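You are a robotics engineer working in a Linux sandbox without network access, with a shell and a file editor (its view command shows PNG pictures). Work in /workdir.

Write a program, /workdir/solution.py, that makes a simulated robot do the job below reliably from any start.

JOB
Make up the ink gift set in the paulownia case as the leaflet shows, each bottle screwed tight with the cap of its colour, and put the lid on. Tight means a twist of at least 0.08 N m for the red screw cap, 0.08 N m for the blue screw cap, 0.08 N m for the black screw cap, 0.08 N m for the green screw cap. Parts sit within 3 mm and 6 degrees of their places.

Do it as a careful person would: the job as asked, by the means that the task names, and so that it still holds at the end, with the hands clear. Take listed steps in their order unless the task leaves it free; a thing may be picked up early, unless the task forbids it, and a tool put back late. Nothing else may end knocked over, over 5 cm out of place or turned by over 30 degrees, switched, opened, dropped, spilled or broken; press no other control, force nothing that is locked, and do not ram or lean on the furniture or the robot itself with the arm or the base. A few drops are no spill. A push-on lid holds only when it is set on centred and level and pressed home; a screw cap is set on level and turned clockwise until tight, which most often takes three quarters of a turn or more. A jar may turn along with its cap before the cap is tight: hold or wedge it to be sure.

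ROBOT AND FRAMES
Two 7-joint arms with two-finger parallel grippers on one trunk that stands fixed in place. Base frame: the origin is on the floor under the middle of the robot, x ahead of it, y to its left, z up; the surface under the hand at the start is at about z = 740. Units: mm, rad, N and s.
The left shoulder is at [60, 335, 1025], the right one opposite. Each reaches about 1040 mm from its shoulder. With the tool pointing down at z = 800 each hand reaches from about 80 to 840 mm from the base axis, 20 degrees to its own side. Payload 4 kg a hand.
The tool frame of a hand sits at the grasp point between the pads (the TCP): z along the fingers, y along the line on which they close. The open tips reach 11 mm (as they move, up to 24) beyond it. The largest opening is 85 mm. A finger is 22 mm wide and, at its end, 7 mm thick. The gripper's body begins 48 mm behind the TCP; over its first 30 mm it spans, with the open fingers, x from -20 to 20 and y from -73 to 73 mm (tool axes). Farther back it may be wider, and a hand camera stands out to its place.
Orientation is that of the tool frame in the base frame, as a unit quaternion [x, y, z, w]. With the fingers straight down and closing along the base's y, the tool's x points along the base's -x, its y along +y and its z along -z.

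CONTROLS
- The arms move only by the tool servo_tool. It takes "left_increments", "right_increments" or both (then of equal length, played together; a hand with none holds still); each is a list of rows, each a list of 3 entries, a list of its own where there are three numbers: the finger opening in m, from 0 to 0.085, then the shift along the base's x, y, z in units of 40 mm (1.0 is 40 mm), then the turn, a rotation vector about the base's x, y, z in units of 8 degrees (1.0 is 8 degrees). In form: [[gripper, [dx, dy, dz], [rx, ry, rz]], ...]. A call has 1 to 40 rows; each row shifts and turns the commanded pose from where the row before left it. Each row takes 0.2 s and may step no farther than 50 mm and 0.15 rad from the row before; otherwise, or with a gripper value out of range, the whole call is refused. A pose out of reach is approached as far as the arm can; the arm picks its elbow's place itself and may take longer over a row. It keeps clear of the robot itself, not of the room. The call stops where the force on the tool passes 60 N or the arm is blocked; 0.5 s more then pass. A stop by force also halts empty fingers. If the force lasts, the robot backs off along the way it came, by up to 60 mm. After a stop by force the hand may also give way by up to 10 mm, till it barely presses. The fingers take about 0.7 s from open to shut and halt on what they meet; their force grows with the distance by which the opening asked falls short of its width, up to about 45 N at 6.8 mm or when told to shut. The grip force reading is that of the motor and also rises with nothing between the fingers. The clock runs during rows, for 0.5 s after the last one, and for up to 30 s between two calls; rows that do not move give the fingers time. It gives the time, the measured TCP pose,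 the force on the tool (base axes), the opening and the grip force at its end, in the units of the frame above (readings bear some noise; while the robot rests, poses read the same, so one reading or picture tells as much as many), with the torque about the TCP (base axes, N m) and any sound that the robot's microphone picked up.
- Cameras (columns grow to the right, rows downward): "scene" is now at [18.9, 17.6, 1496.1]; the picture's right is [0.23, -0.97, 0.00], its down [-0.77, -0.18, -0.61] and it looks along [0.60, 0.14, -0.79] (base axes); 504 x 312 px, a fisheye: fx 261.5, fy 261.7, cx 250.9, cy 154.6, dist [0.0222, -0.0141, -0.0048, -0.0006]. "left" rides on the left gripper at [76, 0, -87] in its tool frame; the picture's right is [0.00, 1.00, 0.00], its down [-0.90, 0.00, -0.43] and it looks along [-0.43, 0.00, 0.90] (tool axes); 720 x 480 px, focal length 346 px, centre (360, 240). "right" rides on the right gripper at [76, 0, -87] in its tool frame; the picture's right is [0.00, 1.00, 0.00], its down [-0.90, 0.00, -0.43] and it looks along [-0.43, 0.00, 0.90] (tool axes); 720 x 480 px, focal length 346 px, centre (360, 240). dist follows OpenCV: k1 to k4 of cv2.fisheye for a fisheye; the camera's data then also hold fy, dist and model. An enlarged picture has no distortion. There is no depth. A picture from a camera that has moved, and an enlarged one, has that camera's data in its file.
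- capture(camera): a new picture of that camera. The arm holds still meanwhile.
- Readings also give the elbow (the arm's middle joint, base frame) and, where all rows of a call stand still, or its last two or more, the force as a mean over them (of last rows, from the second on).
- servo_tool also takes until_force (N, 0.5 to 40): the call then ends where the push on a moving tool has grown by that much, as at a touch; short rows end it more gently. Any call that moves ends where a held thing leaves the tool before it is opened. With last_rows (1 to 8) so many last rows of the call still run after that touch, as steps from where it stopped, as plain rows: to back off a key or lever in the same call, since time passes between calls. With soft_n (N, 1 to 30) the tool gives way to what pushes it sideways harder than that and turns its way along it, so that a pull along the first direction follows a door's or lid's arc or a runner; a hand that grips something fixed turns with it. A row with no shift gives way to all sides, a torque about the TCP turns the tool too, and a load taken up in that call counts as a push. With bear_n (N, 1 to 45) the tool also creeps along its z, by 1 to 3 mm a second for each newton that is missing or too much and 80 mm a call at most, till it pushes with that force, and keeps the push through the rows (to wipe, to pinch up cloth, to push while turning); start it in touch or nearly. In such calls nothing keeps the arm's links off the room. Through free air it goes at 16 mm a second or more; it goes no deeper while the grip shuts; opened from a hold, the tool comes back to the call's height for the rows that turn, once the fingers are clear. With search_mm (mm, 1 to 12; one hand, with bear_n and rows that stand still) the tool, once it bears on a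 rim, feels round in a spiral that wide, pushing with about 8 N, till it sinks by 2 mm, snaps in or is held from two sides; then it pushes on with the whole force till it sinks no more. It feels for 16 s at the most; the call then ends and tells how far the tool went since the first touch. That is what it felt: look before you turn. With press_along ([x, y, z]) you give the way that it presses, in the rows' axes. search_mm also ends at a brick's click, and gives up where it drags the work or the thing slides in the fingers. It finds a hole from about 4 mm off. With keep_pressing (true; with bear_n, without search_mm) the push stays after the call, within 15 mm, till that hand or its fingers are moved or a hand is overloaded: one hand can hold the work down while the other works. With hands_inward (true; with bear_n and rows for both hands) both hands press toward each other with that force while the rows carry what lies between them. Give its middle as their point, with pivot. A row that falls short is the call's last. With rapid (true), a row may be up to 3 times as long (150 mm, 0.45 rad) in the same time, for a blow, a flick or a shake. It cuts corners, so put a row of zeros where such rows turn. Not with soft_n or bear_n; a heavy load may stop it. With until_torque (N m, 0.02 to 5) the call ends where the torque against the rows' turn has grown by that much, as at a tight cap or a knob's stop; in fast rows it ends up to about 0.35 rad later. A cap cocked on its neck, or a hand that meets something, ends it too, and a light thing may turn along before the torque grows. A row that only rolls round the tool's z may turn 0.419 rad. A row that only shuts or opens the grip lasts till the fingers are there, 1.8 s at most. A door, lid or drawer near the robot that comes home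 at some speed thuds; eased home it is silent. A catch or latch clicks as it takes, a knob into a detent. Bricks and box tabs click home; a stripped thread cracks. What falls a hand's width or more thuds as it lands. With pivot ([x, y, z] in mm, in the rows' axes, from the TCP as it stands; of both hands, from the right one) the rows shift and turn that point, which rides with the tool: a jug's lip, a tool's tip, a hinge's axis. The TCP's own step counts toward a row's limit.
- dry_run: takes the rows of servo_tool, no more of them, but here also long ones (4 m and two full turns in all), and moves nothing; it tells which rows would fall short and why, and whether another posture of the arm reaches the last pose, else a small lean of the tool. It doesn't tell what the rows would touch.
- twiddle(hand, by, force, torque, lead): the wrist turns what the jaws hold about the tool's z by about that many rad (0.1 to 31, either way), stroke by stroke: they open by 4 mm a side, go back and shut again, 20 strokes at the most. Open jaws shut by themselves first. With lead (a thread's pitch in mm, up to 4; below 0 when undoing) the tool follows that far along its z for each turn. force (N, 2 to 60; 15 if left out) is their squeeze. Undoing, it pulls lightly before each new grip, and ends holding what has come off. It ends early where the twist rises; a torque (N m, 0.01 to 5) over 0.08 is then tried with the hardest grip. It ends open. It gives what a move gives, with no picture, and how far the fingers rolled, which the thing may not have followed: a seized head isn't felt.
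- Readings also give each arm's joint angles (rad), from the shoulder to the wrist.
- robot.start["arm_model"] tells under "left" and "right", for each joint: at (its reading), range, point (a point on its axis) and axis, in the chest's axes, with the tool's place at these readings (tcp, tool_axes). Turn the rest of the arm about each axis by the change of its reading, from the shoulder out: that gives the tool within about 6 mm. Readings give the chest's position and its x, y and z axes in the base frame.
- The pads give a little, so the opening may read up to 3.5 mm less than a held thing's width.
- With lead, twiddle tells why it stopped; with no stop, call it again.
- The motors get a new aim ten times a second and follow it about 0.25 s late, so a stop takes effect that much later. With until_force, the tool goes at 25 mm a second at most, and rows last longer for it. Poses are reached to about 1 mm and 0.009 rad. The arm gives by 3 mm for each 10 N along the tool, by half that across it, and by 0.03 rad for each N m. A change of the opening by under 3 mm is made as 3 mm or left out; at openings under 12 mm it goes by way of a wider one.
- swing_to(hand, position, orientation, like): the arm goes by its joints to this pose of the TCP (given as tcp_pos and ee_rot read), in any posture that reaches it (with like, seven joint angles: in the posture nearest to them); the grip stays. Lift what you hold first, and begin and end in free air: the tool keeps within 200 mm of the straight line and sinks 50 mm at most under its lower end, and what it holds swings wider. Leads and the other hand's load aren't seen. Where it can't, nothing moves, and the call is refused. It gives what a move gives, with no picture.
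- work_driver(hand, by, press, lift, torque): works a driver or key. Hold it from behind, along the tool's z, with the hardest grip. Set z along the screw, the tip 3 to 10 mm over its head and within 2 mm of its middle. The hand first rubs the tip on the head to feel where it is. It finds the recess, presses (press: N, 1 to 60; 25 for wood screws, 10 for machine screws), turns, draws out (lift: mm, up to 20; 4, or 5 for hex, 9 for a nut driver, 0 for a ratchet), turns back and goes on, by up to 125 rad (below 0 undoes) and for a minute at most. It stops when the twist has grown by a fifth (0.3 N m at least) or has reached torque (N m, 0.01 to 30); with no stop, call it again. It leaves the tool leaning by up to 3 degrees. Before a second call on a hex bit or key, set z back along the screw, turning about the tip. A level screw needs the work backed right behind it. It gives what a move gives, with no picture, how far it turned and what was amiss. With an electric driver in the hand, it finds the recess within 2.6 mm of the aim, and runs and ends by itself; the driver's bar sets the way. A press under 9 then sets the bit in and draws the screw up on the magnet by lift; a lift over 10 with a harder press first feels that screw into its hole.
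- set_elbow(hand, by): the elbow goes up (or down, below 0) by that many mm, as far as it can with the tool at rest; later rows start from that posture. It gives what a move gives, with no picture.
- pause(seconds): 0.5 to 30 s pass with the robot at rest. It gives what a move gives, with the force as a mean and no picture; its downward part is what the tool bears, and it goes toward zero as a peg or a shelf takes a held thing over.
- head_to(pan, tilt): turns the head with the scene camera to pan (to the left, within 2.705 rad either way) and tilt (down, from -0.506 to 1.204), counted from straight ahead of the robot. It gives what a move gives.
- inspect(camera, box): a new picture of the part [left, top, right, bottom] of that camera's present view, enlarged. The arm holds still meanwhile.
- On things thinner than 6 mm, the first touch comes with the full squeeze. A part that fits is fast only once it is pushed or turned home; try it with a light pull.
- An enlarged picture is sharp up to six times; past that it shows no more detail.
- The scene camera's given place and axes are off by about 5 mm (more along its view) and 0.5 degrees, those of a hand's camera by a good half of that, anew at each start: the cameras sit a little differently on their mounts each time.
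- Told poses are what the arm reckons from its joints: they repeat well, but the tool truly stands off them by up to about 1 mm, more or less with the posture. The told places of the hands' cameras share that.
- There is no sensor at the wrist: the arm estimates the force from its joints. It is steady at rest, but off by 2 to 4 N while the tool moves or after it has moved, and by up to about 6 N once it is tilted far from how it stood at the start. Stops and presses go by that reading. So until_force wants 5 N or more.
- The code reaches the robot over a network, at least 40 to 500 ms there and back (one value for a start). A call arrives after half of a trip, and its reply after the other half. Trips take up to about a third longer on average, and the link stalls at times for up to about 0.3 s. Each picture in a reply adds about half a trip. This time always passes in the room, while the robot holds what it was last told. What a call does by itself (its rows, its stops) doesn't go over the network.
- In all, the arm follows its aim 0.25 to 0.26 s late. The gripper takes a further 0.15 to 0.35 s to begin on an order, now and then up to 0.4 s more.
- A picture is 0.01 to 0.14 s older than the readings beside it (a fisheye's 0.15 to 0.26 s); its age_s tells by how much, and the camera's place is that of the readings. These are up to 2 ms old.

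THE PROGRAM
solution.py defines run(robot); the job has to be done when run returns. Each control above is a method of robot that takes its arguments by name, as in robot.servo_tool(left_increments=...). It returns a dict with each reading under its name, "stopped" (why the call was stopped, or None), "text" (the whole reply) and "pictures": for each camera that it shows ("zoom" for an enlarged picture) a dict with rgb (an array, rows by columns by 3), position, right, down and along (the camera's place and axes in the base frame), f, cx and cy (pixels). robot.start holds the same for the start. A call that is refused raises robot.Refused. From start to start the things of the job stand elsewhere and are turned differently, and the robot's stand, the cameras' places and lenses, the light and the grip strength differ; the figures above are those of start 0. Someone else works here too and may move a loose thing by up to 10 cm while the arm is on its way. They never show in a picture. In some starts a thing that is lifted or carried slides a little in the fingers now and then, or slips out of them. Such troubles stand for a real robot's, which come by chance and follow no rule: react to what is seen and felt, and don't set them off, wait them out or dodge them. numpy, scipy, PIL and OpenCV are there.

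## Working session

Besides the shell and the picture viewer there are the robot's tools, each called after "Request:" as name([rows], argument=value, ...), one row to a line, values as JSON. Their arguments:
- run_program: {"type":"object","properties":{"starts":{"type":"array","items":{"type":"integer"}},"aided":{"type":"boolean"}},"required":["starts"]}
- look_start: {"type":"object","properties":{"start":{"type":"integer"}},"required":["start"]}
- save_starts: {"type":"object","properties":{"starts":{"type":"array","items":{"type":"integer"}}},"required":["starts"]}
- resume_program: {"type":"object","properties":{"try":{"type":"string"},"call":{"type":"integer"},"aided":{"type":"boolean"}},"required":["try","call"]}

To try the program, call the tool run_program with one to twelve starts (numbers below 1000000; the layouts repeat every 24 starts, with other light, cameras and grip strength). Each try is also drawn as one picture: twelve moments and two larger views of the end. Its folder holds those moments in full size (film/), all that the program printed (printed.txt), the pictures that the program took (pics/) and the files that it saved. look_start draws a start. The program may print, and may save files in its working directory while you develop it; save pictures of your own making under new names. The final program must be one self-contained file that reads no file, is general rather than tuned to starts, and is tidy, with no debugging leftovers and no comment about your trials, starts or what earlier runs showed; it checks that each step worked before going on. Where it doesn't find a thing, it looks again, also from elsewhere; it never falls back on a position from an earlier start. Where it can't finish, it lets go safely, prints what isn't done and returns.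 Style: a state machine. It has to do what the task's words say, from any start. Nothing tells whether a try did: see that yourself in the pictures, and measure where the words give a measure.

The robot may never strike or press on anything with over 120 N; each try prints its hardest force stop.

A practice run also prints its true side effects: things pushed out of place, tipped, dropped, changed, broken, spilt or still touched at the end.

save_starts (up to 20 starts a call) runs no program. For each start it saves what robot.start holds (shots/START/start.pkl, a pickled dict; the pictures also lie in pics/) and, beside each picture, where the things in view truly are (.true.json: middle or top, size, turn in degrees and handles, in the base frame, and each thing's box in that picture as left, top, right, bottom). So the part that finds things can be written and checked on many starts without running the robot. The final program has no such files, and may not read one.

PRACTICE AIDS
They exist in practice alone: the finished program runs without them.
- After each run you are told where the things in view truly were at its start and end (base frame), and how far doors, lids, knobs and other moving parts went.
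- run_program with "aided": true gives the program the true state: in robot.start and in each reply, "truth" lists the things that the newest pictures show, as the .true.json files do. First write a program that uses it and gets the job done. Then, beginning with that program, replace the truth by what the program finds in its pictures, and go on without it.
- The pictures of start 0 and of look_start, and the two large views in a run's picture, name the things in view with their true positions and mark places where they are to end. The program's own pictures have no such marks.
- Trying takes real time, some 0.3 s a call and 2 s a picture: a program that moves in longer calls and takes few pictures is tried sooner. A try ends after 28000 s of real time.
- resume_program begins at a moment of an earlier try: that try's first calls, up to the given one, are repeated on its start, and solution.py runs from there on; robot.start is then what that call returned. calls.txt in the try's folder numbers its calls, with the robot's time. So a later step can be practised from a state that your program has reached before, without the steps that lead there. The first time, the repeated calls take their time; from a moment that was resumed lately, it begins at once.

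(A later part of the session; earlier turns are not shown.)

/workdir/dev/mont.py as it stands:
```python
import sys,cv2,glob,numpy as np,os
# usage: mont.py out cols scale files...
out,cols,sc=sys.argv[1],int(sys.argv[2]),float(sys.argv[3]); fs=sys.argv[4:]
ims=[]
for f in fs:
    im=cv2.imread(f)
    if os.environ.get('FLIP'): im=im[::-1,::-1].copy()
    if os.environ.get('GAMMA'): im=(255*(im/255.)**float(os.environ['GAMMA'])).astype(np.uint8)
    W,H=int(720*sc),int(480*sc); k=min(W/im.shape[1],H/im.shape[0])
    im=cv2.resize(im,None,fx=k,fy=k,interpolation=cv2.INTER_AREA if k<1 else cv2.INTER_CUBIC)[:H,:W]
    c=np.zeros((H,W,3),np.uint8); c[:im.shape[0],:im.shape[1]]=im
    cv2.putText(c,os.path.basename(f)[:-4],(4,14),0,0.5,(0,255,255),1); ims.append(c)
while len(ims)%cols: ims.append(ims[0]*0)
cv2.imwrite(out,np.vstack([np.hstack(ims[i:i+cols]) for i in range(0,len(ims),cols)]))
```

```bash
cd /workdir && cat dev/build.sh dev/resume.sh dev/_resume.py dev/ed.py dev/lg.sh dev/lib.py dev/t_slide.py; ls runs | tail -20
```

```text
#!/bin/bash
# build.sh [extra files]: development build with trace hook
cd /workdir; cat src/*.py dev/debug.py "$@" > solution.py; python3 -m py_compile solution.py
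#!/bin/bash
# resume.sh RUN CALL [extras]: dev build that starts from a saved state; prints the call to resume at
cd /workdir; R=$1; N=$2; shift 2
python3 - "$R" "$N" <<'PY'
import sys,pickle,base64
raw=open('/workdir/runs/%s/state%03d.pkl'%(sys.argv[1],int(sys.argv[2])),'rb').read(); st=pickle.loads(raw)
print('state',st['state'],st['part'],'resume at call',st['moved'])
open('/workdir/dev/_resume.py','w').write('''
import base64 as _b64
def _restore(robot):
    st=_pk.loads(_b64.b64decode(%r)); job=Job(robot)
    for t,(p,k) in zip(job.scene.things,st['things']): t.pose,t.packed=p,k
    for h,(e,a,g) in zip(job.hands,st['hands']): h.camera_error,h.aim,h.grip=e,a,g
    job.head.camera_error=st['head']
    job.hand=next((h for h in job.hands if h.name==st['hand']),None)
    job.part=next((p for p in job.scene.parts if p.name==st['part']),None)
    for k,v in st['extra'].items():
        try: setattr(job,k,v)
        except AttributeError: pass
    return job,State[st['state']]
def _run(robot):
    job,state=_restore(robot); job.run(state)
'''%base64.b64encode(raw))
PY
dev/build.sh dev/_resume.py "$@"

import base64 as _b64
def _restore(robot):
    st=_pk.loads(_b64.b64decode(b'gASVYxMAAAAAAAB9lCiMBnRoaW5nc5RdlCiMFm51bXB5Ll9jb3JlLm11bHRpYXJyYXmUjAxfcmVjb25zdHJ1Y3SUk5SMBW51bXB5lIwHbmRhcnJheZSTlEsAhZRDAWKUh5RSlChLAUsESwSGlGgGjAVkdHlwZZSTlIwCZjiUiYiHlFKUKEsDjAE8lE5OTkr/////Sv////9LAHSUYolDgEBFk1dl6YG/aqmLyq//7z8AAAAAAAAAAABpChP954JAaqmLyq//779ARZNXZemBvwAAAAAAAACAAFuP34CM678AAAAAAAAAgAAAAAAAAAAA////////7z8AAAAAACCHQAAAAAAAAAAAAAAAAAAAAAAAAAAAAAAAAAAAAAAAAPA/lHSUYomGlGgFaAhLAIWUaAqHlFKUKEsBSwRLBIaUaBKJQ4A79o2evO2Ov0aV28kQ/+8/Y2Blr+5JLb8ypAEBei2IQI2kAdYQ/++/Tej+grrtjr/vuS9DIdISPzVe1zDzwWhAKbCgYR3vET+WX5FtdW0tPx1xNvH//+8/1CvYbk8fh0AAAAAAAAAAAAAAAAAAAAAAAAAAAAAAAAAAAAAAAADwP5R0lGKJhpRoBWgISwCFlGgKh5RSlChLAUsESwSGlGgSiUOAO5V55N7U0T80Odw6nbvuv62mXR0qpP4+zOsROl/1hUB8nRg7nbvuP/kdceTe1NE/LPd7emPR1b7yq9C3+Pw/wNpkxmm9Y8q+ww45YJny/j7IdcP////vP3lCDFdHHYdAAAAAAAAAAAAAAAAAAAAAAAAAAAAAAAAAAAAAAAAA8D+UdJRiiYaUaAVoCEsAhZRoCoeUUpQoSwFLBEsEhpRoEolDgAQuihkT07i8AAAAAAAA8D8AAAAAAAAAAAAAAAAA5ItAAAAAAAAA8L8ELooZE9O4vAAAAAAAAAAAAAAAAABASkAAAAAAAAAAAAAAAAAAAAAAAAAAAAAA8D8AAAAAACCHQAAAAAAAAAAAAAAAAAAAAAAAAAAAAAAAAAAAAAAAAPA/lHSUYomGlGgFaAhLAIWUaAqHlFKUKEsBSwRLBIaUaBKJQ4AAwOpeLAZDP3RQhaX//+8/AAAAAAAAAACACSr4fu6CQHRQhaX//++/AMDqXiwGQz8AAAAAAAAAAGjCWluXv9I/AAAAAAAAAAAAAAAAAAAAAAAAAAAAAPA/AAAAA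ABIh0AAAAAAAAAAAAAAAAAAAAAAAAAAAAAAAAAAAAAAAADwP5R0lGKIhpRoBWgISwCFlGgKh5RSlChLAUsESwSGlGgSiUOA3qxlwf7/7z8AApJRddlRvwAAAAAAAAAAbCFrR1gygkAAApJRddlRP96sZcH+/+8/AAAAAAAAAACGaf/3SWBSQAAAAAAAAAAAAAAAAAAAAAD////////vPwAAAAAASIdAAAAAAAAAAAAAAAAAAAAAAAAAAAAAAAAAAAAAAAAA8D+UdJRiiIaUaAVoCEsAhZRoCoeUUpQoSwFLBEsEhpRoEolDgBm8jo3U/+8/wFBosZhdej8AAAAAAAAAAKclft0rS4JAwFBosZhder8ZvI6N1P/vPwAAAAAAAAAAc+IL2Gn+N0AAAAAAAAAAAAAAAAAAAAAAAAAAAAAA8D8AAAAAAEiHQAAAAAAAAAAAAAAAAAAAAAAAAAAAAAAAAAAAAAAAAPA/lHSUYoiGlGgFaAhLAIWUaAqHlFKUKEsBSwRLBIaUaBKJQ4ARp9xmxf/vP4Ac3Rmcnn4/AAAAAAAAAACf4yhh6UmCQIAc3Rmcnn6/EafcZsX/7z8AAAAAAAAAAK8QqIYzrjjAAAAAAAAAAAAAAAAAAAAAAP///////+8/AAAAAABIh0AAAAAAAAAAAAAAAAAAAAAAAAAAAAAAAAAAAAAAAADwP5R0lGKIhpRoBWgISwCFlGgKh5RSlChLAUsESwSGlGgSiUOAEafcZsX/7z+AHN0ZnJ5+PwAAAAAAAAAA9mk4M/tGgkCAHN0ZnJ5+vxGn3GbF/+8/AAAAAAAAAAAifApzdmtSwAAAAAAAAAAAAAAAAAAAAAD////////vPwAAAAAASIdAAAAAAAAAAAAAAAAAAAAAAAAAAAAAAAAAAAAAAAAA8D+UdJRiiIaUaAVoCEsAhZRoCoeUUpQoSwFLBEsEhpRoEolDgAC89cO91D6/fSuXxP//7z8AAAAAAAAAAIZaJxMXpINAfSuXxP//778AvPXDvdQ+vwAAAAAAAAAA6EhxowoP878AAAAAAAAAAAAAAAAAAAAAAAAAAAAA8D8AAAAAAEiHQAAAAAAAAAAAAAAAAAAAAAAAAAAAAAAAAAAAAAAAAPA/lHSUYoiGlGgFaAhLAIWUaAqHlFKUKEsBSwRLBIaUaBKJQ4AAgJyqkmE5P4rCvNf//+8/AAAAAAAAAAAmg9W27aGDQIrCvNf//++/AICcqpJhOT8AAAAAAAAAAEhdbCr7GOi/AAAAAAAAAAAAAAAAAAAAAAAAAAAAAPA/AAAAAADYh0AAAAAAAAAAAAAAAAAAAAAAAAAAAAAAAAAAAAAAAADwP5R0lGKIhpRoBWgISwCFlGgKh5RSlChLAUsESwSGlGgSiUOAgPo1aEuKar9CAXb+9P/vPwAAAAAAAAAAPNXeRiBYgkBCAXb+9P/vv4D6NWhLimq/AAAAAAAAAAAj0HF1NEtYQAAAAAAAAAAAAAAAAAAAAAAAAAAAAADwPwAAAAAASIdAAAAAAAAAAAAAAAAAAAAAAAAAAAAAAAAAAAAAAAAA8D+UdJRiiIaUaAVoCEsAhZRoCoeUUpQoSwFLBEsEhpRoEolDgAANTal8IHG/XeGvqu3/7z8AAAAAAAAAAEtsSkG3WIJAXeGvqu3/778ADU2pfCBxvwAAAAAAAAAAKshjNczOR0AAAAAAAAAAAAAAAAAAAAAAAAAAAAAA8D8AAAAAAEiHQAAAAAAAAAAAAAAAAAAAAAAAAAAAAAAAAAAAAAAAAPA/lHSUYoiGlGgFaAhLAIWUaAqHlFKUKEsBSwRLBIaUaBKJQ4AAVMNLvcBwv9fRbnXu/+8/AAAAAAAAAADnY5CfTFuCQNfRbnXu/++/AFTDS73AcL8AAAAAAAAAABTIxj7pSPS/AAAAAAAAAAAAAAAAAAAAAAAAAAAAAPA/AAAAAABIh0AAAAAAAAAAAAAAAAAAAAAAAAAAAAAAAAAAAAAAAADwP5R0lGKIhpRoBWgISwCFlGgKh5RSlChLAUsESwSGlGgSiUOAgGp6gNUWcb8XhFS/7f/vPwAAAAAAAAAAybtDLqFWgkAXhFS/7f/vv4BqeoDVFnG/AAAAAAAAAADn3A/R6yVJwAAAAAAAAAAAAAAAAAAAAAD////////vPwAAAAAASIdAAAAAAAAAAAAAAAAAAAAAAAAAAAAAAAAAAAAAAAAA8D+UdJRiiIaUaAVoCEsAhZRoCoeUUpQoSwFLBEsEhpRoEolDgJqorhbcGXG/wgwGY+n/7z/jt3rJNKhgvz8thYOYZYJAhybOqer/77/Qb9fjMxZxv27qh4BRH1w/1ZVHKq5SWEB7hkP2qftbPwBHaQsxt2A/iABNk/j/7z8iPprqLjSJQAAAA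AAAAAAAAAAAAAAAAAAAAAAAAAAAAAAAAAAAAPA/lHSUYomGlGgFaAhLAIWUaAqHlFKUKEsBSwRLBIaUaBKJQ4C90v/////vPxat/+1QX5A910Pne8zour7/d+GEHdJ7QBat/+1QX5A974T+////7z9DRaNSN3jTPpSh4LuTkGvA10Pne8zouj5DRaNSN3jTvq1X/v///+8/MOyM2uEfh0AAAAAAAAAAAAAAAAAAAAAAAAAAAAAAAAAAAAAAAADwP5R0lGKJhpRoBWgISwCFlGgKh5RSlChLAUsESwSGlGgSiUOAPdP/////7z+18m0C1xyIPWxT4qUjw7q+Yh0zgK1vg0C18m0C1xyIPS8w/////+8/gBb0wPLUzD4SZrPMtbx8wGxT4qUjw7o+gBb0wPLUzL5rA//////vP3lS8fHfH4dAAAAAAAAAAAAAAAAAAAAAAAAAAAAAAAAAAAAAAAAA8D+UdJRiiYaUaAVoCEsAhZRoCoeUUpQoSwFLBEsEhpRoEolDgLvO/f///+8/Vbkxl1dnqD37VsB56rDXvhWuDQmLgH5AVbkxl1dnqD1d8P7////vP7jGdQ00e9A++JlP+jA8S8D7VsB56rDXPrjGdQ00e9C+Gb/8////7z8ylRdZ1h+HQAAAAAAAAAAAAAAAAAAAAAAAAAAAAAAAAAAAAAAAAPA/lHSUYomGlGgFaAhLAIWUaAqHlFKUKEsBSwRLBIaUaBKJQ4DwK+n////vP8DT7kS8+Nu9B73aA5Mc8z6xE3kD4cqEQMDT7kS8+Nu9fG73////7z8F3IAO4GrnPrcnEp4TB2fAB73aA5Mc874F3IAO4Grnvmya4P///+8//4c2s9Mfh0AAAAAAAAAAAAAAAAAAAAAAAAAAAAAAAAAAAAAAAADwP5R0lGKJhpRoBWgISwCFlGgKh5RSlChLAUsESwSGlGgSiUOAl7k1pLsc0T9J+nzivdXuvwIO1x55E/k+EwNnLkvyiEC7PHDivdXuP1dXw6S7HNE/i7d4kava9j4IsyCijbZ4wG1cSzIWuvy+RTRPuGcN8j4KDrj////vP+qcw/6PHodAAAAAAAAAAAAAAAAAAAAAAAAAAAAAAAAAAAAAAAAA8D+UdJRiiYaUZYwFaGFuZHOUXZQoaAVoCEsAhZRoCoeUUpQoSwFLBEsEhpRoEolDgPb/C5z4/+8/K8Pz4vEwRT9gyD5i2BdlvzKOcld+owjA7/0osuErRb/kiBaB///vP2qbsZZh1S4/xMFHBElO0D8ovFu7KRhlPyqocyyInS6/q4V1/fj/7z/sW4jfp60HwAAAAAAAAAAAAAAAAAAAAAAAAAAAAAAAAAAAAAAAAPA/lHSUYmgFaAhLAIWUaAqHlFKUKEsBSwRLBIaUaBKJQ4DMO39mnqDmv847f2aeoOa/RtD6qx1xmzxNyaQUFsByQM47f2aeoOa/zDt/Zp6g5j++l+QL2/yZPAjMkoomAH5Av/wPquTjorxojhDepHNQvAAAAAAAAPC/H8gfNB5okEAAAAAAAAAAAAAAAAAAAAAAAAAAAAAAAAAAAAAAAADwP5R0lGJHQFVAAAAAAACHlGgFaAhLAIWUaAqHlFKUKEsBSwRLBIaUaBKJQ4DvnxJv+P/vP7cjClaRpzQ/oymtgG/aZT+3Y+jFTXbTPxcHWDZgrDW/2hX5Qdz/7z91XAw5HeB3P9Iq5Ycba+o/DY7q0XzWZb/72/NkBOF3v9YRCenU/+8/qlAMoiCmAMAAAAAAAAAAAAAAAAAAAAAAAAAAAAAAAAAAAAAAAADwP5R0lGJoBWgISwCFlGgKh5RSlChLAUsESwSGlGgSiUOAFCm9Eur/7z8hPEX3gLpyv8LpTdXr0xC//f////9HgkCpse3/erpyv9yEdvTp/++/sr8MF2BtNj8FAAAAAEBYQC70/B7iPBG/biJsFmRoNr8aH3Xf///vv/7/////X4lAAAAAAAAAAAAAAAAAAAAAAAAAAAAAAAAAAAAAAAAA8D+UdJRiR0AyAAAAAAAAh5RljARoZWFklGgFaAhLAIWUaAqHlFKUKEsBSwRLBIaUaBKJQ4A76H+E5//vP8Ga8A6O7Wc//doyYWeIb79gQONvMDUVwL7RKWyLGWi/hr26uNf/7z+NG2WSB1h2v4DeosYGzBXA0AFCZ9Vmbz/e/eE21mN2P4zZnULR/+8/AGrNfbkdFEAAAAAAAAAAAAAAAAAAAAAAAAAAAAAAAAAAAAAAAADwP5R0lGKMBGhhbmSUjAVyaWdodJSMBHBhcnSUjAdyZWQgY2FwlIwFc3RhdGWUjAVTQ1JFV5SMBWV4dHJhlH2UKIwEaG9sZJRoBWgISwCFlGgKh5RSlChLAUsESwSGlGgSiUOA/9+tw10Ycb+iEMK77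f/vP7PizK04egG/ACyDn+sZ6z8aKHSm7f/vP11f2UFgGHE/Fm38MxmVMj8AtL8wq0nPvwjREyhklzI/QDWN7VjbAL9vvB7q///vvwCDz1RFRzpAAAAAAAAAAAAAAAAAAAAAAAAAAAAAAAAAAAAAAAAA8D+UdJRijAZ0YXJnZXSUaAVoCEsAhZRoCoeUUpQoSwFLBEsEhpRoEolDgAN8JpVm6YG/On9Eyq//7z8Hi7ZIUP/+PlAdJ5PcToJA5XyIYa//77/TChDfY+mBv8aGEOTuf0S/wkX5dyVSWEArpgJLkH1EvxKGcSHgXQK/XqG0lv//7z/shX9yNHCIQAAAAAAAAAAAAAAAAAAAAAAAAAAAAAAAAAAAAAAAAPA/lHSUYowFcGxhY2WUaAVoCEsAhZRoCoeUUpQoSwFLBEsEhpRoEolDgAAAAAAAAPA/AAAAAAAAAAAAAAAAAAAAAAAAAAAAgFjAAAAAAAAAAAAAAAAAAADwPwAAAAAAAAAAAAAAAAAANMAAAAAAAAAAAAAAAAAAAAAAAAAAAAAA8D+amZmZmVlFQAAAAAAAAAAAAAAAAAAAAAAAAAAAAAAAAAAAAAAAAPA/lHSUYnWMBW1vdmVklE04AXUu')); job=Job(robot)
    for t,(p,k) in zip(job.scene.things,st['things']): t.pose,t.packed=p,k
    for h,(e,a,g) in zip(job.hands,st['hands']): h.camera_error,h.aim,h.grip=e,a,g
    job.head.camera_error=st['head']
    job.hand=next((h for h in job.hands if h.name==st['hand']),None)
    job.part=next((p for p in job.scene.parts if p.name==st['part']),None)
    for k,v in st['extra'].items():
        try: setattr(job,k,v)
        except AttributeError: pass
    return job,State[st['state']]
def _run(robot):
    job,state=_restore(robot); job.run(state)
def sub(f,a,b):
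    s=open(f).read(); assert a in s,(f,a); open(f,'w').write(s.replace(a,b))
def cut(f,a,b,new):
    s=open(f).read(); i=s.index(a); j=s.index(b,i) if b else len(s); open(f,'w').write(s[:i]+new+s[j:])
G,T,V,C,M,S,H,P,J,D='src/10_geometry.py','src/20_things.py','src/30_seeing.py','src/35_colours.py','src/37_marks.py','src/40_scene.py','src/50_hand.py','src/60_plan.py','src/70_job.py','dev/debug.py'
#!/bin/bash
# lg.sh run pattern-of-part [filter]: log lines of the parts that match
awk -v p="$2" '/^==/{on=($0~p)} on' /workdir/runs/$1/log.txt | grep -v -E "^== (CHOOSE|CARRY|RELEASE|GRASP|ALIGN|CHECK|INSERT)" | grep -E "${3:-.}" | sed -e "s/'s line.*//" -e 's/^ *//' | cut -c1-${W:-200}
# offline helpers: loads the sources and stored pictures
import glob,json,os,time,sys
for _f in sorted(glob.glob('/workdir/src/*.py')): exec(compile(open(_f).read(),_f,'exec'))
np.set_printoptions(precision=2,suppress=True,linewidth=170)
def load(f):
    p=json.load(open(f[:-4]+'.json')); p['rgb']=np.ascontiguousarray(cv2.imread(f)[:,:,::-1]); return p
_M=np.eye(4); _a=np.radians(25.5); _M[:3,:3]=np.c_[[0,1,0],[-np.cos(_a),0,-np.sin(_a)],[-np.sin(_a),0,np.cos(_a)]]; _M[:3,3]=[76.3,0,-86.4]
def view_of(f,opening=12,err=np.eye(4)):
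    v=View(load(f),err,[]); v.file=f
    if v.told[2,3]<1400: v.tool=v.told@inverse(_M); v.hiders=[(gripper_shape(opening),v.tool)]
    return v
def canvas(v,k=2,gamma=0.75):
    return cv2.resize((255*(np.clip(v.image[:,:,::-1],0,255)/255.)**gamma).astype(np.uint8),None,fx=k,fy=k,interpolation=cv2.INTER_CUBIC)
def dots(im,px,k,col,r=1):
    for u in px: cv2.circle(im,tuple(int(round(((x+.5)*k-.5)*16)) for x in np.clip(u,-1e4,1e4)),int(16*r),col,-1,cv2.LINE_AA,4)
def overlay(v,shape,pose,k=2,im=None,others=()):
    im=canvas(v,k) if im is None else im
    m=Match(v,shape,pose,2,others); px=v.project(carry(pose,m.points)); ok=m.found.copy(); ok[m.found]=np.abs(m.errors(pose))<1
    dots(im,px[ok],k,(0,255,0)); dots(im,px[~ok],k,(0,0,255)); return im
def six(p): return np.r_[p[:3,3],rotvec_of(p)/DEG]
def xyw(p): return np.r_[p[:3,3],yaw_of(p)/DEG]
def truth(k):
    T={}
    for c in ('scene','left','right'):
        for t in json.load(open(f'/workdir/shots/{k}/pics/000_{c}.true.json'))['things']:
            n=t['name']
            if n=='short divider': n+=str(t['centre'])
            T[n]=upright(*t['centre'][:2],t['foot_top_z'][0],t['yaw']*DEG)
    if 'long divider' in T: T['rack']=T['long divider']@frame((0,-30,-8))
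    if 'gift glass pen' in T: T['rest']=T['gift glass pen']@frame((-9,0,0)); T['rest'][2,3]=740
    return T
import pickle
def trace(*a): pass
def _shape(b,c):
    s=Shape(); s.boxes,s.cylinders=b,c; return s
def _solids(o): return [(_shape(b,c),p) for b,c,p in o]
def records(run,tags=None,name=''):
    out=[]; f=open(f'/workdir/runs/{run}/fits.pkl','rb'); last=None
    while True:
        try: r=pickle.load(f)
        except EOFError: break
        if tags and r['tag'] not in tags or name not in r['name']: continue
        key=(r['tag'],r['name'],r['views'][0][0])
        if key==last: out[-1]['poses'].append(r['pose']); continue
        last=key; r['run']=run; r['poses']=[r['pose']]; r['others']=_solids(r['others']); out.append(r)
    return out
@functools.lru_cache(None)
def picfiles(run):
    calls=[int(l.split()[0]) for l in open(f'/workdir/runs/{run}/calls.txt') if 'capture' in l or 'inspect' in l]
    fs=sorted((f for f in glob.glob(f'/workdir/runs/{run}/pics/*.png') if '/000_' not in f),key=lambda f:int(os.path.basename(f).split('_')[0]))
    assert len(fs)==len(calls),(len(fs),len(calls)); return dict(zip(calls,fs))
def rviews(r):
    vs=[]
    for call,pose,h in r['views']:
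        f=picfiles(r['run'])[call]
        v=View(load(f),np.eye(4),_solids(h)); v.pose=pose; v.file=f; vs.append(v)
        for i,(s,p) in enumerate(v.hiders):
            if len(s.boxes)>8: o=2*min(abs(s.boxes[0][:,1])); v.hiders[i]=((hand_shape if s.cylinders else gripper_shape)(o),p)
    return vs
def kind_of(name): return {t.name:t.kind for t in Scene().things}[name]
def terr(r,pose):
    h=kind_of(r['name']).shape.hull(); c=carry(pose,(h.min(0)+h.max(0))/2)
    t=min(r['truth'],key=lambda t:norm(np.array(t['centre'])-c)); return c-t['centre'],t
def crop(v,shape,pose,others=(),size=300,pad=12,draw=True):
    px=v.project(carry(pose,shape.hull())); c=(px.min(0)+px.max(0))/2; h=np.ptp(px,axis=0).max()/2+pad; k=size/2/h
    A=np.array([[k,0,size/2-k*c[0]],[0,k,size/2-k*c[1]]])
    im=cv2.warpAffine((255*(np.clip(v.image[:,:,::-1],0,255)/255.)**0.65).astype(np.uint8),A,(size,size),flags=cv2.INTER_CUBIC)
    if draw:
        m=Match(v,shape,pose,2,others); p=v.project(carry(pose,m.points))@A[:,:2].T+A[:,2]; ok=m.found.copy(); ok[m.found]=np.abs(m.errors(pose))<1
        for u,o in zip(p,ok): cv2.circle(im,tuple(int(x*16) for x in u),20,(0,255,0) if o else (255,0,255),-1,cv2.LINE_AA,4)
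    return im
def sheet(ims,cols,name='a'):
    ims=list(ims)+[np.zeros_like(ims[0])]*(-len(ims)%cols)
    cv2.imwrite(f'/workdir/view/{name}.jpg',np.vstack([np.hstack(ims[i:i+cols]) for i in range(0,len(ims),cols)]))
def pmap(f,xs):
    import multiprocessing as mp
    with mp.get_context('fork').Pool(os.cpu_count()) as p: return p.map(f,xs,1)
exec(open('/workdir/dev/lib.py').read())
if len(sys.argv)>2: exec(open(sys.argv[2]).read())
def one(a):
    run,name=a; out=[]; rng=np.random.default_rng(1); seen=set()
    for r in records(run,['inhand'],name):
        kind=kind_of(r['name'])
        if kind is not CAP and r['name'] in seen: continue
        seen.add(r['name'])
        vs=rviews(r); pads=r['pivot']; oth=[o for o in r['others'] if norm(o[1][:2,3]-pads[:2,3])<70]
        tw=(1,1,1,1,1,1 if kind is BOTTLE else .1)
        if norm(terr(r,r['guess'])[0])>2.8: out.append((name,'skip',run,r['name'],terr(r,r['guess'])[0])); continue
        ref,s0=fit(kind.shape,r['guess'],vs,slack((1.5,1,1.5),(.3,1,3))*tw,pads,oth)
        for k in range(3):
            d=frame(rng.uniform(-5,5,3)*(1,0,1),(0,rng.uniform(-12,12)*DEG,0)) if k else np.eye(4)
            g=pads@d@inverse(pads)@r['guess']
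            fs=[(*fit(kind.shape,g,vs,play*tw,pads,oth),doubt) for doubt,play in SLIDES]
            p,s,_=max(fs,key=lambda f:f[1]-f[2]); h=kind.shape.hull()
            out.append((name,k>0,norm(carry(p,h)-carry(ref,h)).max(),s0,s,run,r['name']))
    return out
names=sys.argv[1].split(',')
res=sum(pmap(one,[(f'016_start{k}',n) for n in names for k in range(6)]),[])
for r in res:
    if r[1]=='skip': print(r)
for n in names:
    for k in (False,True):
        a=np.array([r[2:5] for r in res if r[0]==n and r[1] is k])
        bad=a[:,0]>1.5
        print(n,'slid' if k else 'steady',len(a),'err>0.8: %d >1.5: %d >3: %d'%tuple((a[:,0]>t).sum() for t in (.8,1.5,3)),'ref share min/med %.2f %.2f'%(a[:,1].min(),np.median(a[:,1])),'bad: share-ref',np.sort(a[bad,2]-a[bad,1]))
010_start9
011_start0
012_start16
012_start22
012_start9
013_start22
014_start22
015_start22
016_start0
016_start1
016_start2
016_start3
016_start4
016_start5
017_start13
017_start14
017_start4
017_start5
017_start6
017_start7
```

```bash
cd /workdir && ls runs/017_start14 | grep -v -E '^(d[0-9]|state)' && cat runs/017_start14/printed.txt | tail -20 && W=150 dev/lg.sh 017_start14 "cap" "==|turn|anchor" | head -120
```

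```text
calls.txt
film
film.png
fits.pkl
log.txt
pics
printed.txt
solution.py
== FIND red cap call 386 t 684
== FIND red cap call 391 t 696
== PRESENT red cap call 401 t 713
anchor [-0.36 0.45 -0.60 0.06 -0.02 0.16] 1.00 d251
anchor [-0.03 -0.03 -0.64 0.04 -0.01 -0.01] 1.00 d258
== SCREW red cap call 414 t 731
turn False 0.00 1.48 [527.8 97.2 823.7] 0.50 0.09 1
anchor [0.03 0.35 -0.70 0.12 0.02 -0.06] 0.97 d263
== REGRIP red cap call 428 t 756
== SCREW red cap call 433 t 770
anchor [-0.45 0.94 -0.68 0.12 0.03 0.04] 0.98 d269
== REGRIP red cap call 452 t 811
== SCREW red cap call 457 t 825
turn False 0.20 1.33 [528.9 97.6 809.2] -1.50 -0.09 1
turn False 0.10 1.31 [529.8 98.3 808.9] -0.10 -0.02 2
anchor [-2.96 -0.87 -0.47 0.01 -0.02 -2.79] 0.44 d275
== REGRIP red cap call 476 t 861
== SCREW red cap call 481 t 870
turn False 0.30 2.19 [528.0 99.0 804.2] 0.80 0.00 1
turn False -0.10 2.05 [530.2 98.2 804.3] -1.10 -0.07 2
anchor [-4.60 -0.10 0.01 -0.00 0.01 -2.63] 0.41 d281
== REGRIP red cap call 492 t 884
anchor [-1.25 -1.21 -0.17 0.02 0.01 -3.07] 0.44 d287
== REGRIP red cap call 498 t 890
anchor [4.20 -2.40 -0.03 0.01 -0.01 -3.19] 0.43 d293
== REGRIP red cap call 504 t 897
anchor [5.21 1.73 -1.02 0.07 -0.04 -3.47] 0.53 d299
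== FIND blue cap call 510 t 904
== PRESENT blue cap call 521 t 932
anchor [-0.14 -0.10 -0.85 0.07 0.00 -1.53] 0.99 d305
anchor [0.29 -0.03 -0.98 0.07 -0.02 0.01] 0.99 d312
== SCREW blue cap call 533 t 950
anchor [0.11 0.08 -1.06 0.11 0.02 -0.03] 0.97 d317
== REGRIP blue cap call 546 t 974
== SCREW blue cap call 552 t 989
anchor [-0.08 0.26 -0.86 0.10 0.02 -0.04] 0.98 d323
== REGRIP blue cap call 571 t 1029
== SCREW blue cap call 576 t 1043
turn False 0.30 1.56 [519.1 51.3 808.7] -0.30 -0.07 1
turn False 0.40 1.46 [518.7 52.4 808.2] 0.20 -0.26 2
anchor [0.42 0.60 -1.03 0.11 0.02 -0.16] 0.98 d329
== REGRIP blue cap call 595 t 1078
== SCREW blue cap call 600 t 1086
turn False 0.10 2.25 [519.5 52.6 809.5] 0.10 -0.02 1
turn False 0.10 2.19 [519.5 53.8 809.2] 0.90 -0.15 2
anchor [0.36 0.01 -0.98 0.10 0.02 -0.06] 0.98 d335
== FIND black cap call 611 t 1100
== STAGE black cap call 620 t 1118
== FIND black cap call 624 t 1129
== PRESENT black cap call 633 t 1148
anchor [0.70 -0.07 -0.85 0.05 0.01 -0.10] 0.99 d342
anchor [0.16 0.25 -0.68 0.05 0.02 -0.02] 1.00 d349
== SCREW black cap call 645 t 1167
anchor [0.04 -0.85 -0.78 0.03 0.02 0.01] 0.95 d354
== REGRIP black cap call 660 t 1199
== SCREW black cap call 666 t 1212
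turn False 0.20 2.32 [505.4 5.20 812.0] 0.70 0.11 1
anchor [0.40 -1.31 -0.71 0.04 0.03 0.02] 0.94 d360
== REGRIP black cap call 686 t 1257
== SCREW black cap call 691 t 1269
turn False 1.10 3.01 [505.3 3.90 808.3] -1.50 0.04 1
turn False -0.10 2.92 [507.2 4.00 808.2] -1.20 -0.08 2
anchor [1.50 -1.58 -0.93 0.04 0.03 -0.60] 0.96 d366
== REGRIP black cap call 707 t 1298
== SCREW black cap call 714 t 1309
turn False 0.20 3.84 [508.7 1.20 809.7] -0.20 -0.10 1
turn False 0.00 3.75 [509.8 1.80 809.5] -0.30 0.01 2
anchor [1.70 -1.40 -0.75 0.03 0.02 -0.70] 0.96 d372
== FIND green cap call 725 t 1322
== PRESENT green cap call 737 t 1346
anchor [-0.93 0.65 -0.33 0.01 0.01 0.17] 1.00 d378
anchor [-0.16 -0.12 -0.25 0.01 0.01 -0.00] 1.00 d385
== SCREW green cap call 748 t 1362
anchor [0.08 0.21 -0.56 0.03 0.05 -0.01] 0.95 d390
== REGRIP green cap call 760 t 1385
== SCREW green cap call 766 t 1400
turn False 0.10 1.67 [493.6 -43.8 812.1] -0.90 0.17 1
anchor [1.19 0.48 -0.58 0.03 0.04 -0.03] 0.93 d396
== REGRIP green cap call 786 t 1442
== SCREW green cap call 792 t 1457
turn False 0.10 1.84 [494.8 -42.2 810.5] -1.40 0.06 1
turn False 0.30 1.65 [495.0 -42.6 810.1] -0.70 -0.02 2
anchor [0.34 0.89 -0.50 0.03 0.04 -0.08] 0.95 d402
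== REGRIP green cap call 810 t 1492
== SCREW green cap call 815 t 1501
turn False 0.40 2.29 [495.0 -42.5 810.0] 0.20 0.16 1
turn False -0.10 2.26 [495.7 -42.3 809.9] -0.60 0.15 2
anchor [0.19 0.09 -0.54 0.03 0.04 -0.05] 0.94 d408
```

```bash
cd /workdir && ls view | head -40; ls runs; ls start0 start0/pics
```

```text
a.jpg
a.png
b.png
lay.png
leaf.png
scenes0.png
scenes1.png
scenes2.png
scenes3.png
002_start1
004_start1
005_start1
006_start1
007_start2
008_start0
008_start10
008_start11
008_start12
008_start16
008_start18
008_start22
008_start3
008_start8
008_start9
009_start0
010_start0
010_start22
010_start9
011_start0
012_start16
012_start22
012_start9
013_start22
014_start22
015_start22
016_start0
016_start1
016_start2
016_start3
016_start4
016_start5
017_start13
017_start14
017_start4
017_start5
017_start6
017_start7
start0:
pics

start0/pics:
000_left.json
000_left.png
000_right.json
000_right.png
000_scene.json
000_scene.png
```

```bash
cd /workdir && python3 dev/mont.py view/a.jpg 3 0.6 runs/017_start14/d269* runs/017_start14/d275* runs/017_start14/d281* && sed -n 455,492p runs/017_start14/calls.txt | cut -c1-200; awk '/call 457 /,/call 492 /' runs/017_start14/log.txt | cut -c1-330
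```

```text
455 821.4 s servo_tool
456 823.2 s servo_tool
457 825.1 s servo_tool
458 826.7 s servo_tool
459 829.0 s servo_tool
460 832.2 s servo_tool
461 835.0 s servo_tool
462 838.1 s servo_tool
463 840.5 s servo_tool
464 843.2 s servo_tool
465 845.6 s servo_tool
466 848.4 s servo_tool
467 850.5 s servo_tool
468 852.0 s servo_tool
469 853.2 s servo_tool
470 854.5 s servo_tool
471 855.9 s servo_tool
472 857.2 s servo_tool
473 860.2 s servo_tool
474 860.5 s capture
475 861.9 s head_to
476 862.2 s inspect
477 864.5 s servo_tool
478 864.8 s capture
479 866.8 s servo_tool
480 868.5 s servo_tool
481 870.5 s servo_tool
482 872.1 s servo_tool
483 873.3 s servo_tool
484 874.9 s servo_tool
485 876.3 s servo_tool
486 877.7 s servo_tool
487 879.0 s servo_tool
488 880.4 s servo_tool
489 882.4 s servo_tool
490 882.6 s capture
491 884.0 s head_to
492 884.3 s inspect
== SCREW red cap call 457 t 825
   hardest press of base, trunk or arm so far: 131 N / stops so far: 5 / stopped in row 5 (right hand): the torque grew by the amount asked; the commanded pose is now the measured one
   turn False 0.20 1.33 [528.9 97.6 809.2] -1.50 -0.09 1
   hardest press of base, trunk or arm so far: 131 N / stops so far: 5 / stopped in row 2 (right hand): the torque grew by the amount asked; the commanded pose is now the measured one
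   turn False 0.10 1.31 [529.8 98.3 808.9] -0.10 -0.02 2
== RELEASE red cap call 470 t 854
== CHECK red cap call 472 t 857
   anchor [-2.96 -0.87 -0.47 0.01 -0.02 -2.79] 0.44 d275
   register [-2.24 -0.38 -0.19 0.00 0.02 -0.03] 0.27
   seated [0.40 0.83 0.22 -0.27 0.19 0.00] 0.37 T:[-3.76 -1.91 -0.01] yaw 36.6 tilt 0 d276
   seated [-0.72 1.41 -5.16 -0.34 -1.26 -0.01] 0.58 T:[-3.11 -0.62 -5.39] yaw 36.6 tilt 0 d278
== REGRIP red cap call 476 t 861
   refine [-1.83 1.95 0.05 -0.00 -0.00 -0.00] 0.71 T:[-2.58 0.30 -5.34] yaw 36.6 tilt 0 d280
   closed 24.30 [-2.30 -0.30 -0.10] [-0.28 -0.20 0.09 0.13 0.13 -0.23]
== SCREW red cap call 481 t 870
   hardest press of base, trunk or arm so far: 131 N / stops so far: 5 / stopped in row 3 (right hand): the torque grew by the amount asked; the commanded pose is now the measured one
   turn False 0.30 2.19 [528.0 99.0 804.2] 0.80 0.00 1
   hardest press of base, trunk or arm so far: 131 N / stops so far: 5 / stopped in row 3 (right hand): the torque grew by the amount asked; the commanded pose is now the measured one
   turn False -0.10 2.05 [530.2 98.2 804.3] -1.10 -0.07 2
== RELEASE red cap call 486 t 877
== CHECK red cap call 488 t 880
   anchor [-4.60 -0.10 0.01 -0.00 0.01 -2.63] 0.41 d281
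   register [2.86 -2.59 -0.21 0.00 0.01 -0.02] 0.27
   seated [-0.79 0.55 -0.53 -0.57 -0.20 0.00] 0.48 T:[-10.5 0.13 -0.27] yaw 42.9 tilt 0 d282
   seated [-0.69 0.69 15.9 0.25 1.42 -0.01] 0.55 T:[-10.5 -0.19 16.2] yaw 42.9 tilt 0 d284
== REGRIP red cap call 492 t 884
```

View /workdir/view/a.jpg

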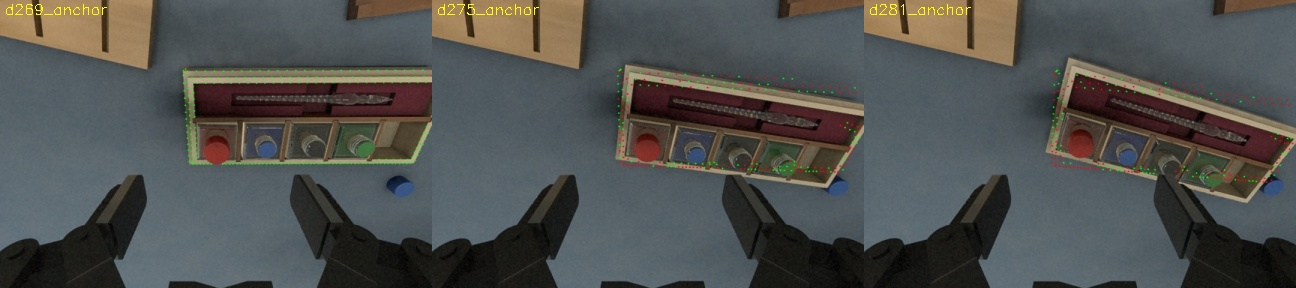

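View /workdir/view/leaf.png

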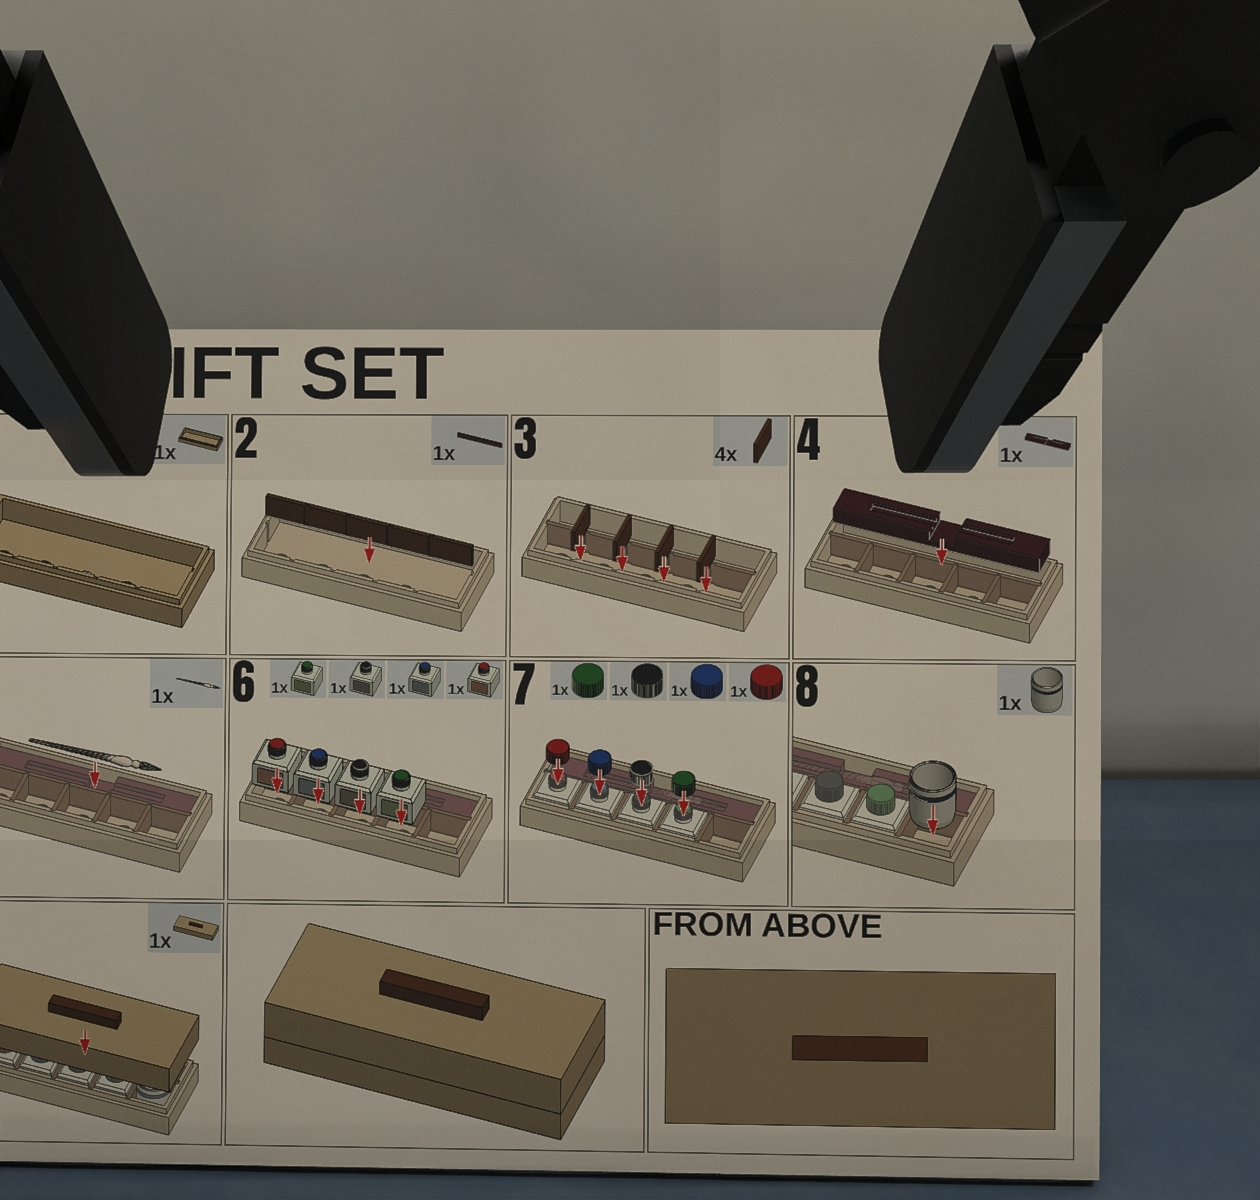

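```bash
cd /workdir && ls runs/017_start4/film | tail -4; for k in 4 6 7 14; do echo "--- $k"; W=170 dev/lg.sh 017_start$k " (lid|pen) call" "brand|pressed|^ *pen|orient|wiggled|down|pushed|locate"; done
```

```text
08_918s.png
09_1134s.png
10_1326s.png
11_1565s.png
--- 4
locate pen rest 0.48/0.97 [640.5 -26.3] 0.36/0.43 [639.1 -0.36] T:[-1.47 9.72 -8.31] yaw 179.2 tilt 88
orient 0.19 0.29
down 8.89 [0.08 0.35 8.68 0.23 0.14 -0.02] [0.30 -0.10 0.80] [-0.02 0.20 0.24]
pen [-3.99 1.03 0.00 -0.00 0.00 -0.50] 0.31
locate lid 0.72/0.89 [727.6 -346.5] 0.42/0.31 [630.5 -343.0] T:[-0.41 -0.53 -0.85] yaw 0.0 tilt 0
brand -0.57229835
down -0.98 [-0.32 0.97 -1.35 0.08 -0.13 -0.10] [1.80 -0.20 4.10] [-0.08 0.12 0.43]
pushed -2.75 [-0.91 1.23 -3.05 0.24 0.03 -0.10] [-4.80 -5.40 43.6] [-0.31 0.56 0.36]
pressed [np.float64(-0.13915635060493514)]
--- 6
locate pen rest 0.50/0.99 [673.4 49.2] 0.37/0.36 [670.7 75.4] T:[1.42 9.18 -8.11] yaw 179.7 tilt 88
orient 0.15 0.23
down 8.84 [0.45 -0.78 8.41 -0.07 0.31 0.32] [1.10 0.90 1.50] [-0.19 0.15 0.02]
pen [-3.50 1.50 -0.00 0.00 0.00 0.00] 0.28
locate lid 0.69/0.91 [792.3 -306.8] 0.35/0.38 [836.2 -219.7] T:[-0.72 -0.78 -0.28] yaw -179.8 tilt 0
brand 0.65727675
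locate lid 0.70/0.89 [329.9 21.0] 0.38/0.33 [373.2 106.4] T:[-1.14 0.02 0.11] yaw -179.9 tilt 0
brand 0.69146013
wiggled 6.88 [1.98 -2.78 6.52 -0.00 -0.16 0.38] [-1.20 -0.10 5.00] [-0.06 -0.04 -0.11]
wiggled 5.72 [-0.68 0.36 5.58 -0.06 0.04 -0.34] [0.60 -0.30 6.00] [0.02 0.28 -0.04]
wiggled 7.31 [-0.32 6.51 6.62 0.23 0.21 -0.17] [1.90 0.80 3.20] [-0.16 0.35 0.03]
down 0.42 [-0.60 1.45 -0.34 0.56 0.11 -0.06] [0.00 0.50 7.70] [0.00 0.00 -0.08]
pushed -1.07 [-0.13 1.75 -1.84 0.73 -0.05 -0.06] [-5.90 3.80 47.1] [0.22 0.64 -0.10]
pressed [np.float64(-0.22146076457090658)]
--- 7
locate pen rest 0.54/0.98 [672.8 70.3] 0.39/0.44 [672.4 96.2] T:[0.80 9.27 -8.33] yaw 179.4 tilt 88
orient 0.21 0.29
down 10.05 [-0.49 0.18 9.89 0.05 0.11 -0.21] [0.10 -0.60 2.50] [0.13 0.16 -0.05]
pen [-2.55 -1.93 0.00 -0.00 0.00 -1.50] 0.31
locate lid 0.69/0.86 [675.4 -315.4] 0.42/0.30 [685.4 -214.5] T:[0.44 0.63 -0.89] yaw -179.8 tilt 0
brand 0.7332974
down -1.28 [-0.10 -0.30 -1.39 -0.07 -0.02 0.21] [-0.10 0.10 2.80] [-0.11 0.06 0.01]
pushed -2.37 [-0.84 0.71 -3.21 0.33 0.24 0.21] [-6.10 -5.10 38.6] [-0.40 0.53 -0.05]
pressed [np.float64(-1.3000002625774414)]
--- 14
locate pen rest 0.54/0.99 [669.0 -88.8] 0.41/0.53 [665.8 -64.2] T:[-1.03 10.2 -8.26] yaw -179.6 tilt 88
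orient 0.19 0.27
down 9.14 [0.49 0.81 8.96 0.29 0.11 -0.13] [-0.30 0.30 0.80] [-0.01 -0.02 0.22]
pen [0.51 0.49 0.00 0.00 0.00 -1.00] 0.26
locate lid 0.69/0.89 [683.7 -347.6] 0.39/0.36 [671.1 -244.3] T:[-0.29 -0.60 -1.04] yaw 179.9 tilt 0
brand 0.6039191
wiggled 2.59 [-0.54 -0.20 1.87 0.01 -0.32 -0.66] [-1.60 1.00 -0.90] [-0.29 -0.37 -0.02]
down -0.20 [-0.27 0.38 -0.86 -0.20 0.21 0.09] [-0.70 0.10 2.70] [-0.01 -0.15 0.23]
pushed -1.61 [-1.20 0.83 -2.26 0.21 0.20 -0.07] [-7.20 -6.30 41.5] [-0.58 0.20 0.22]
pressed [np.float64(-0.7999998664267878)]
```

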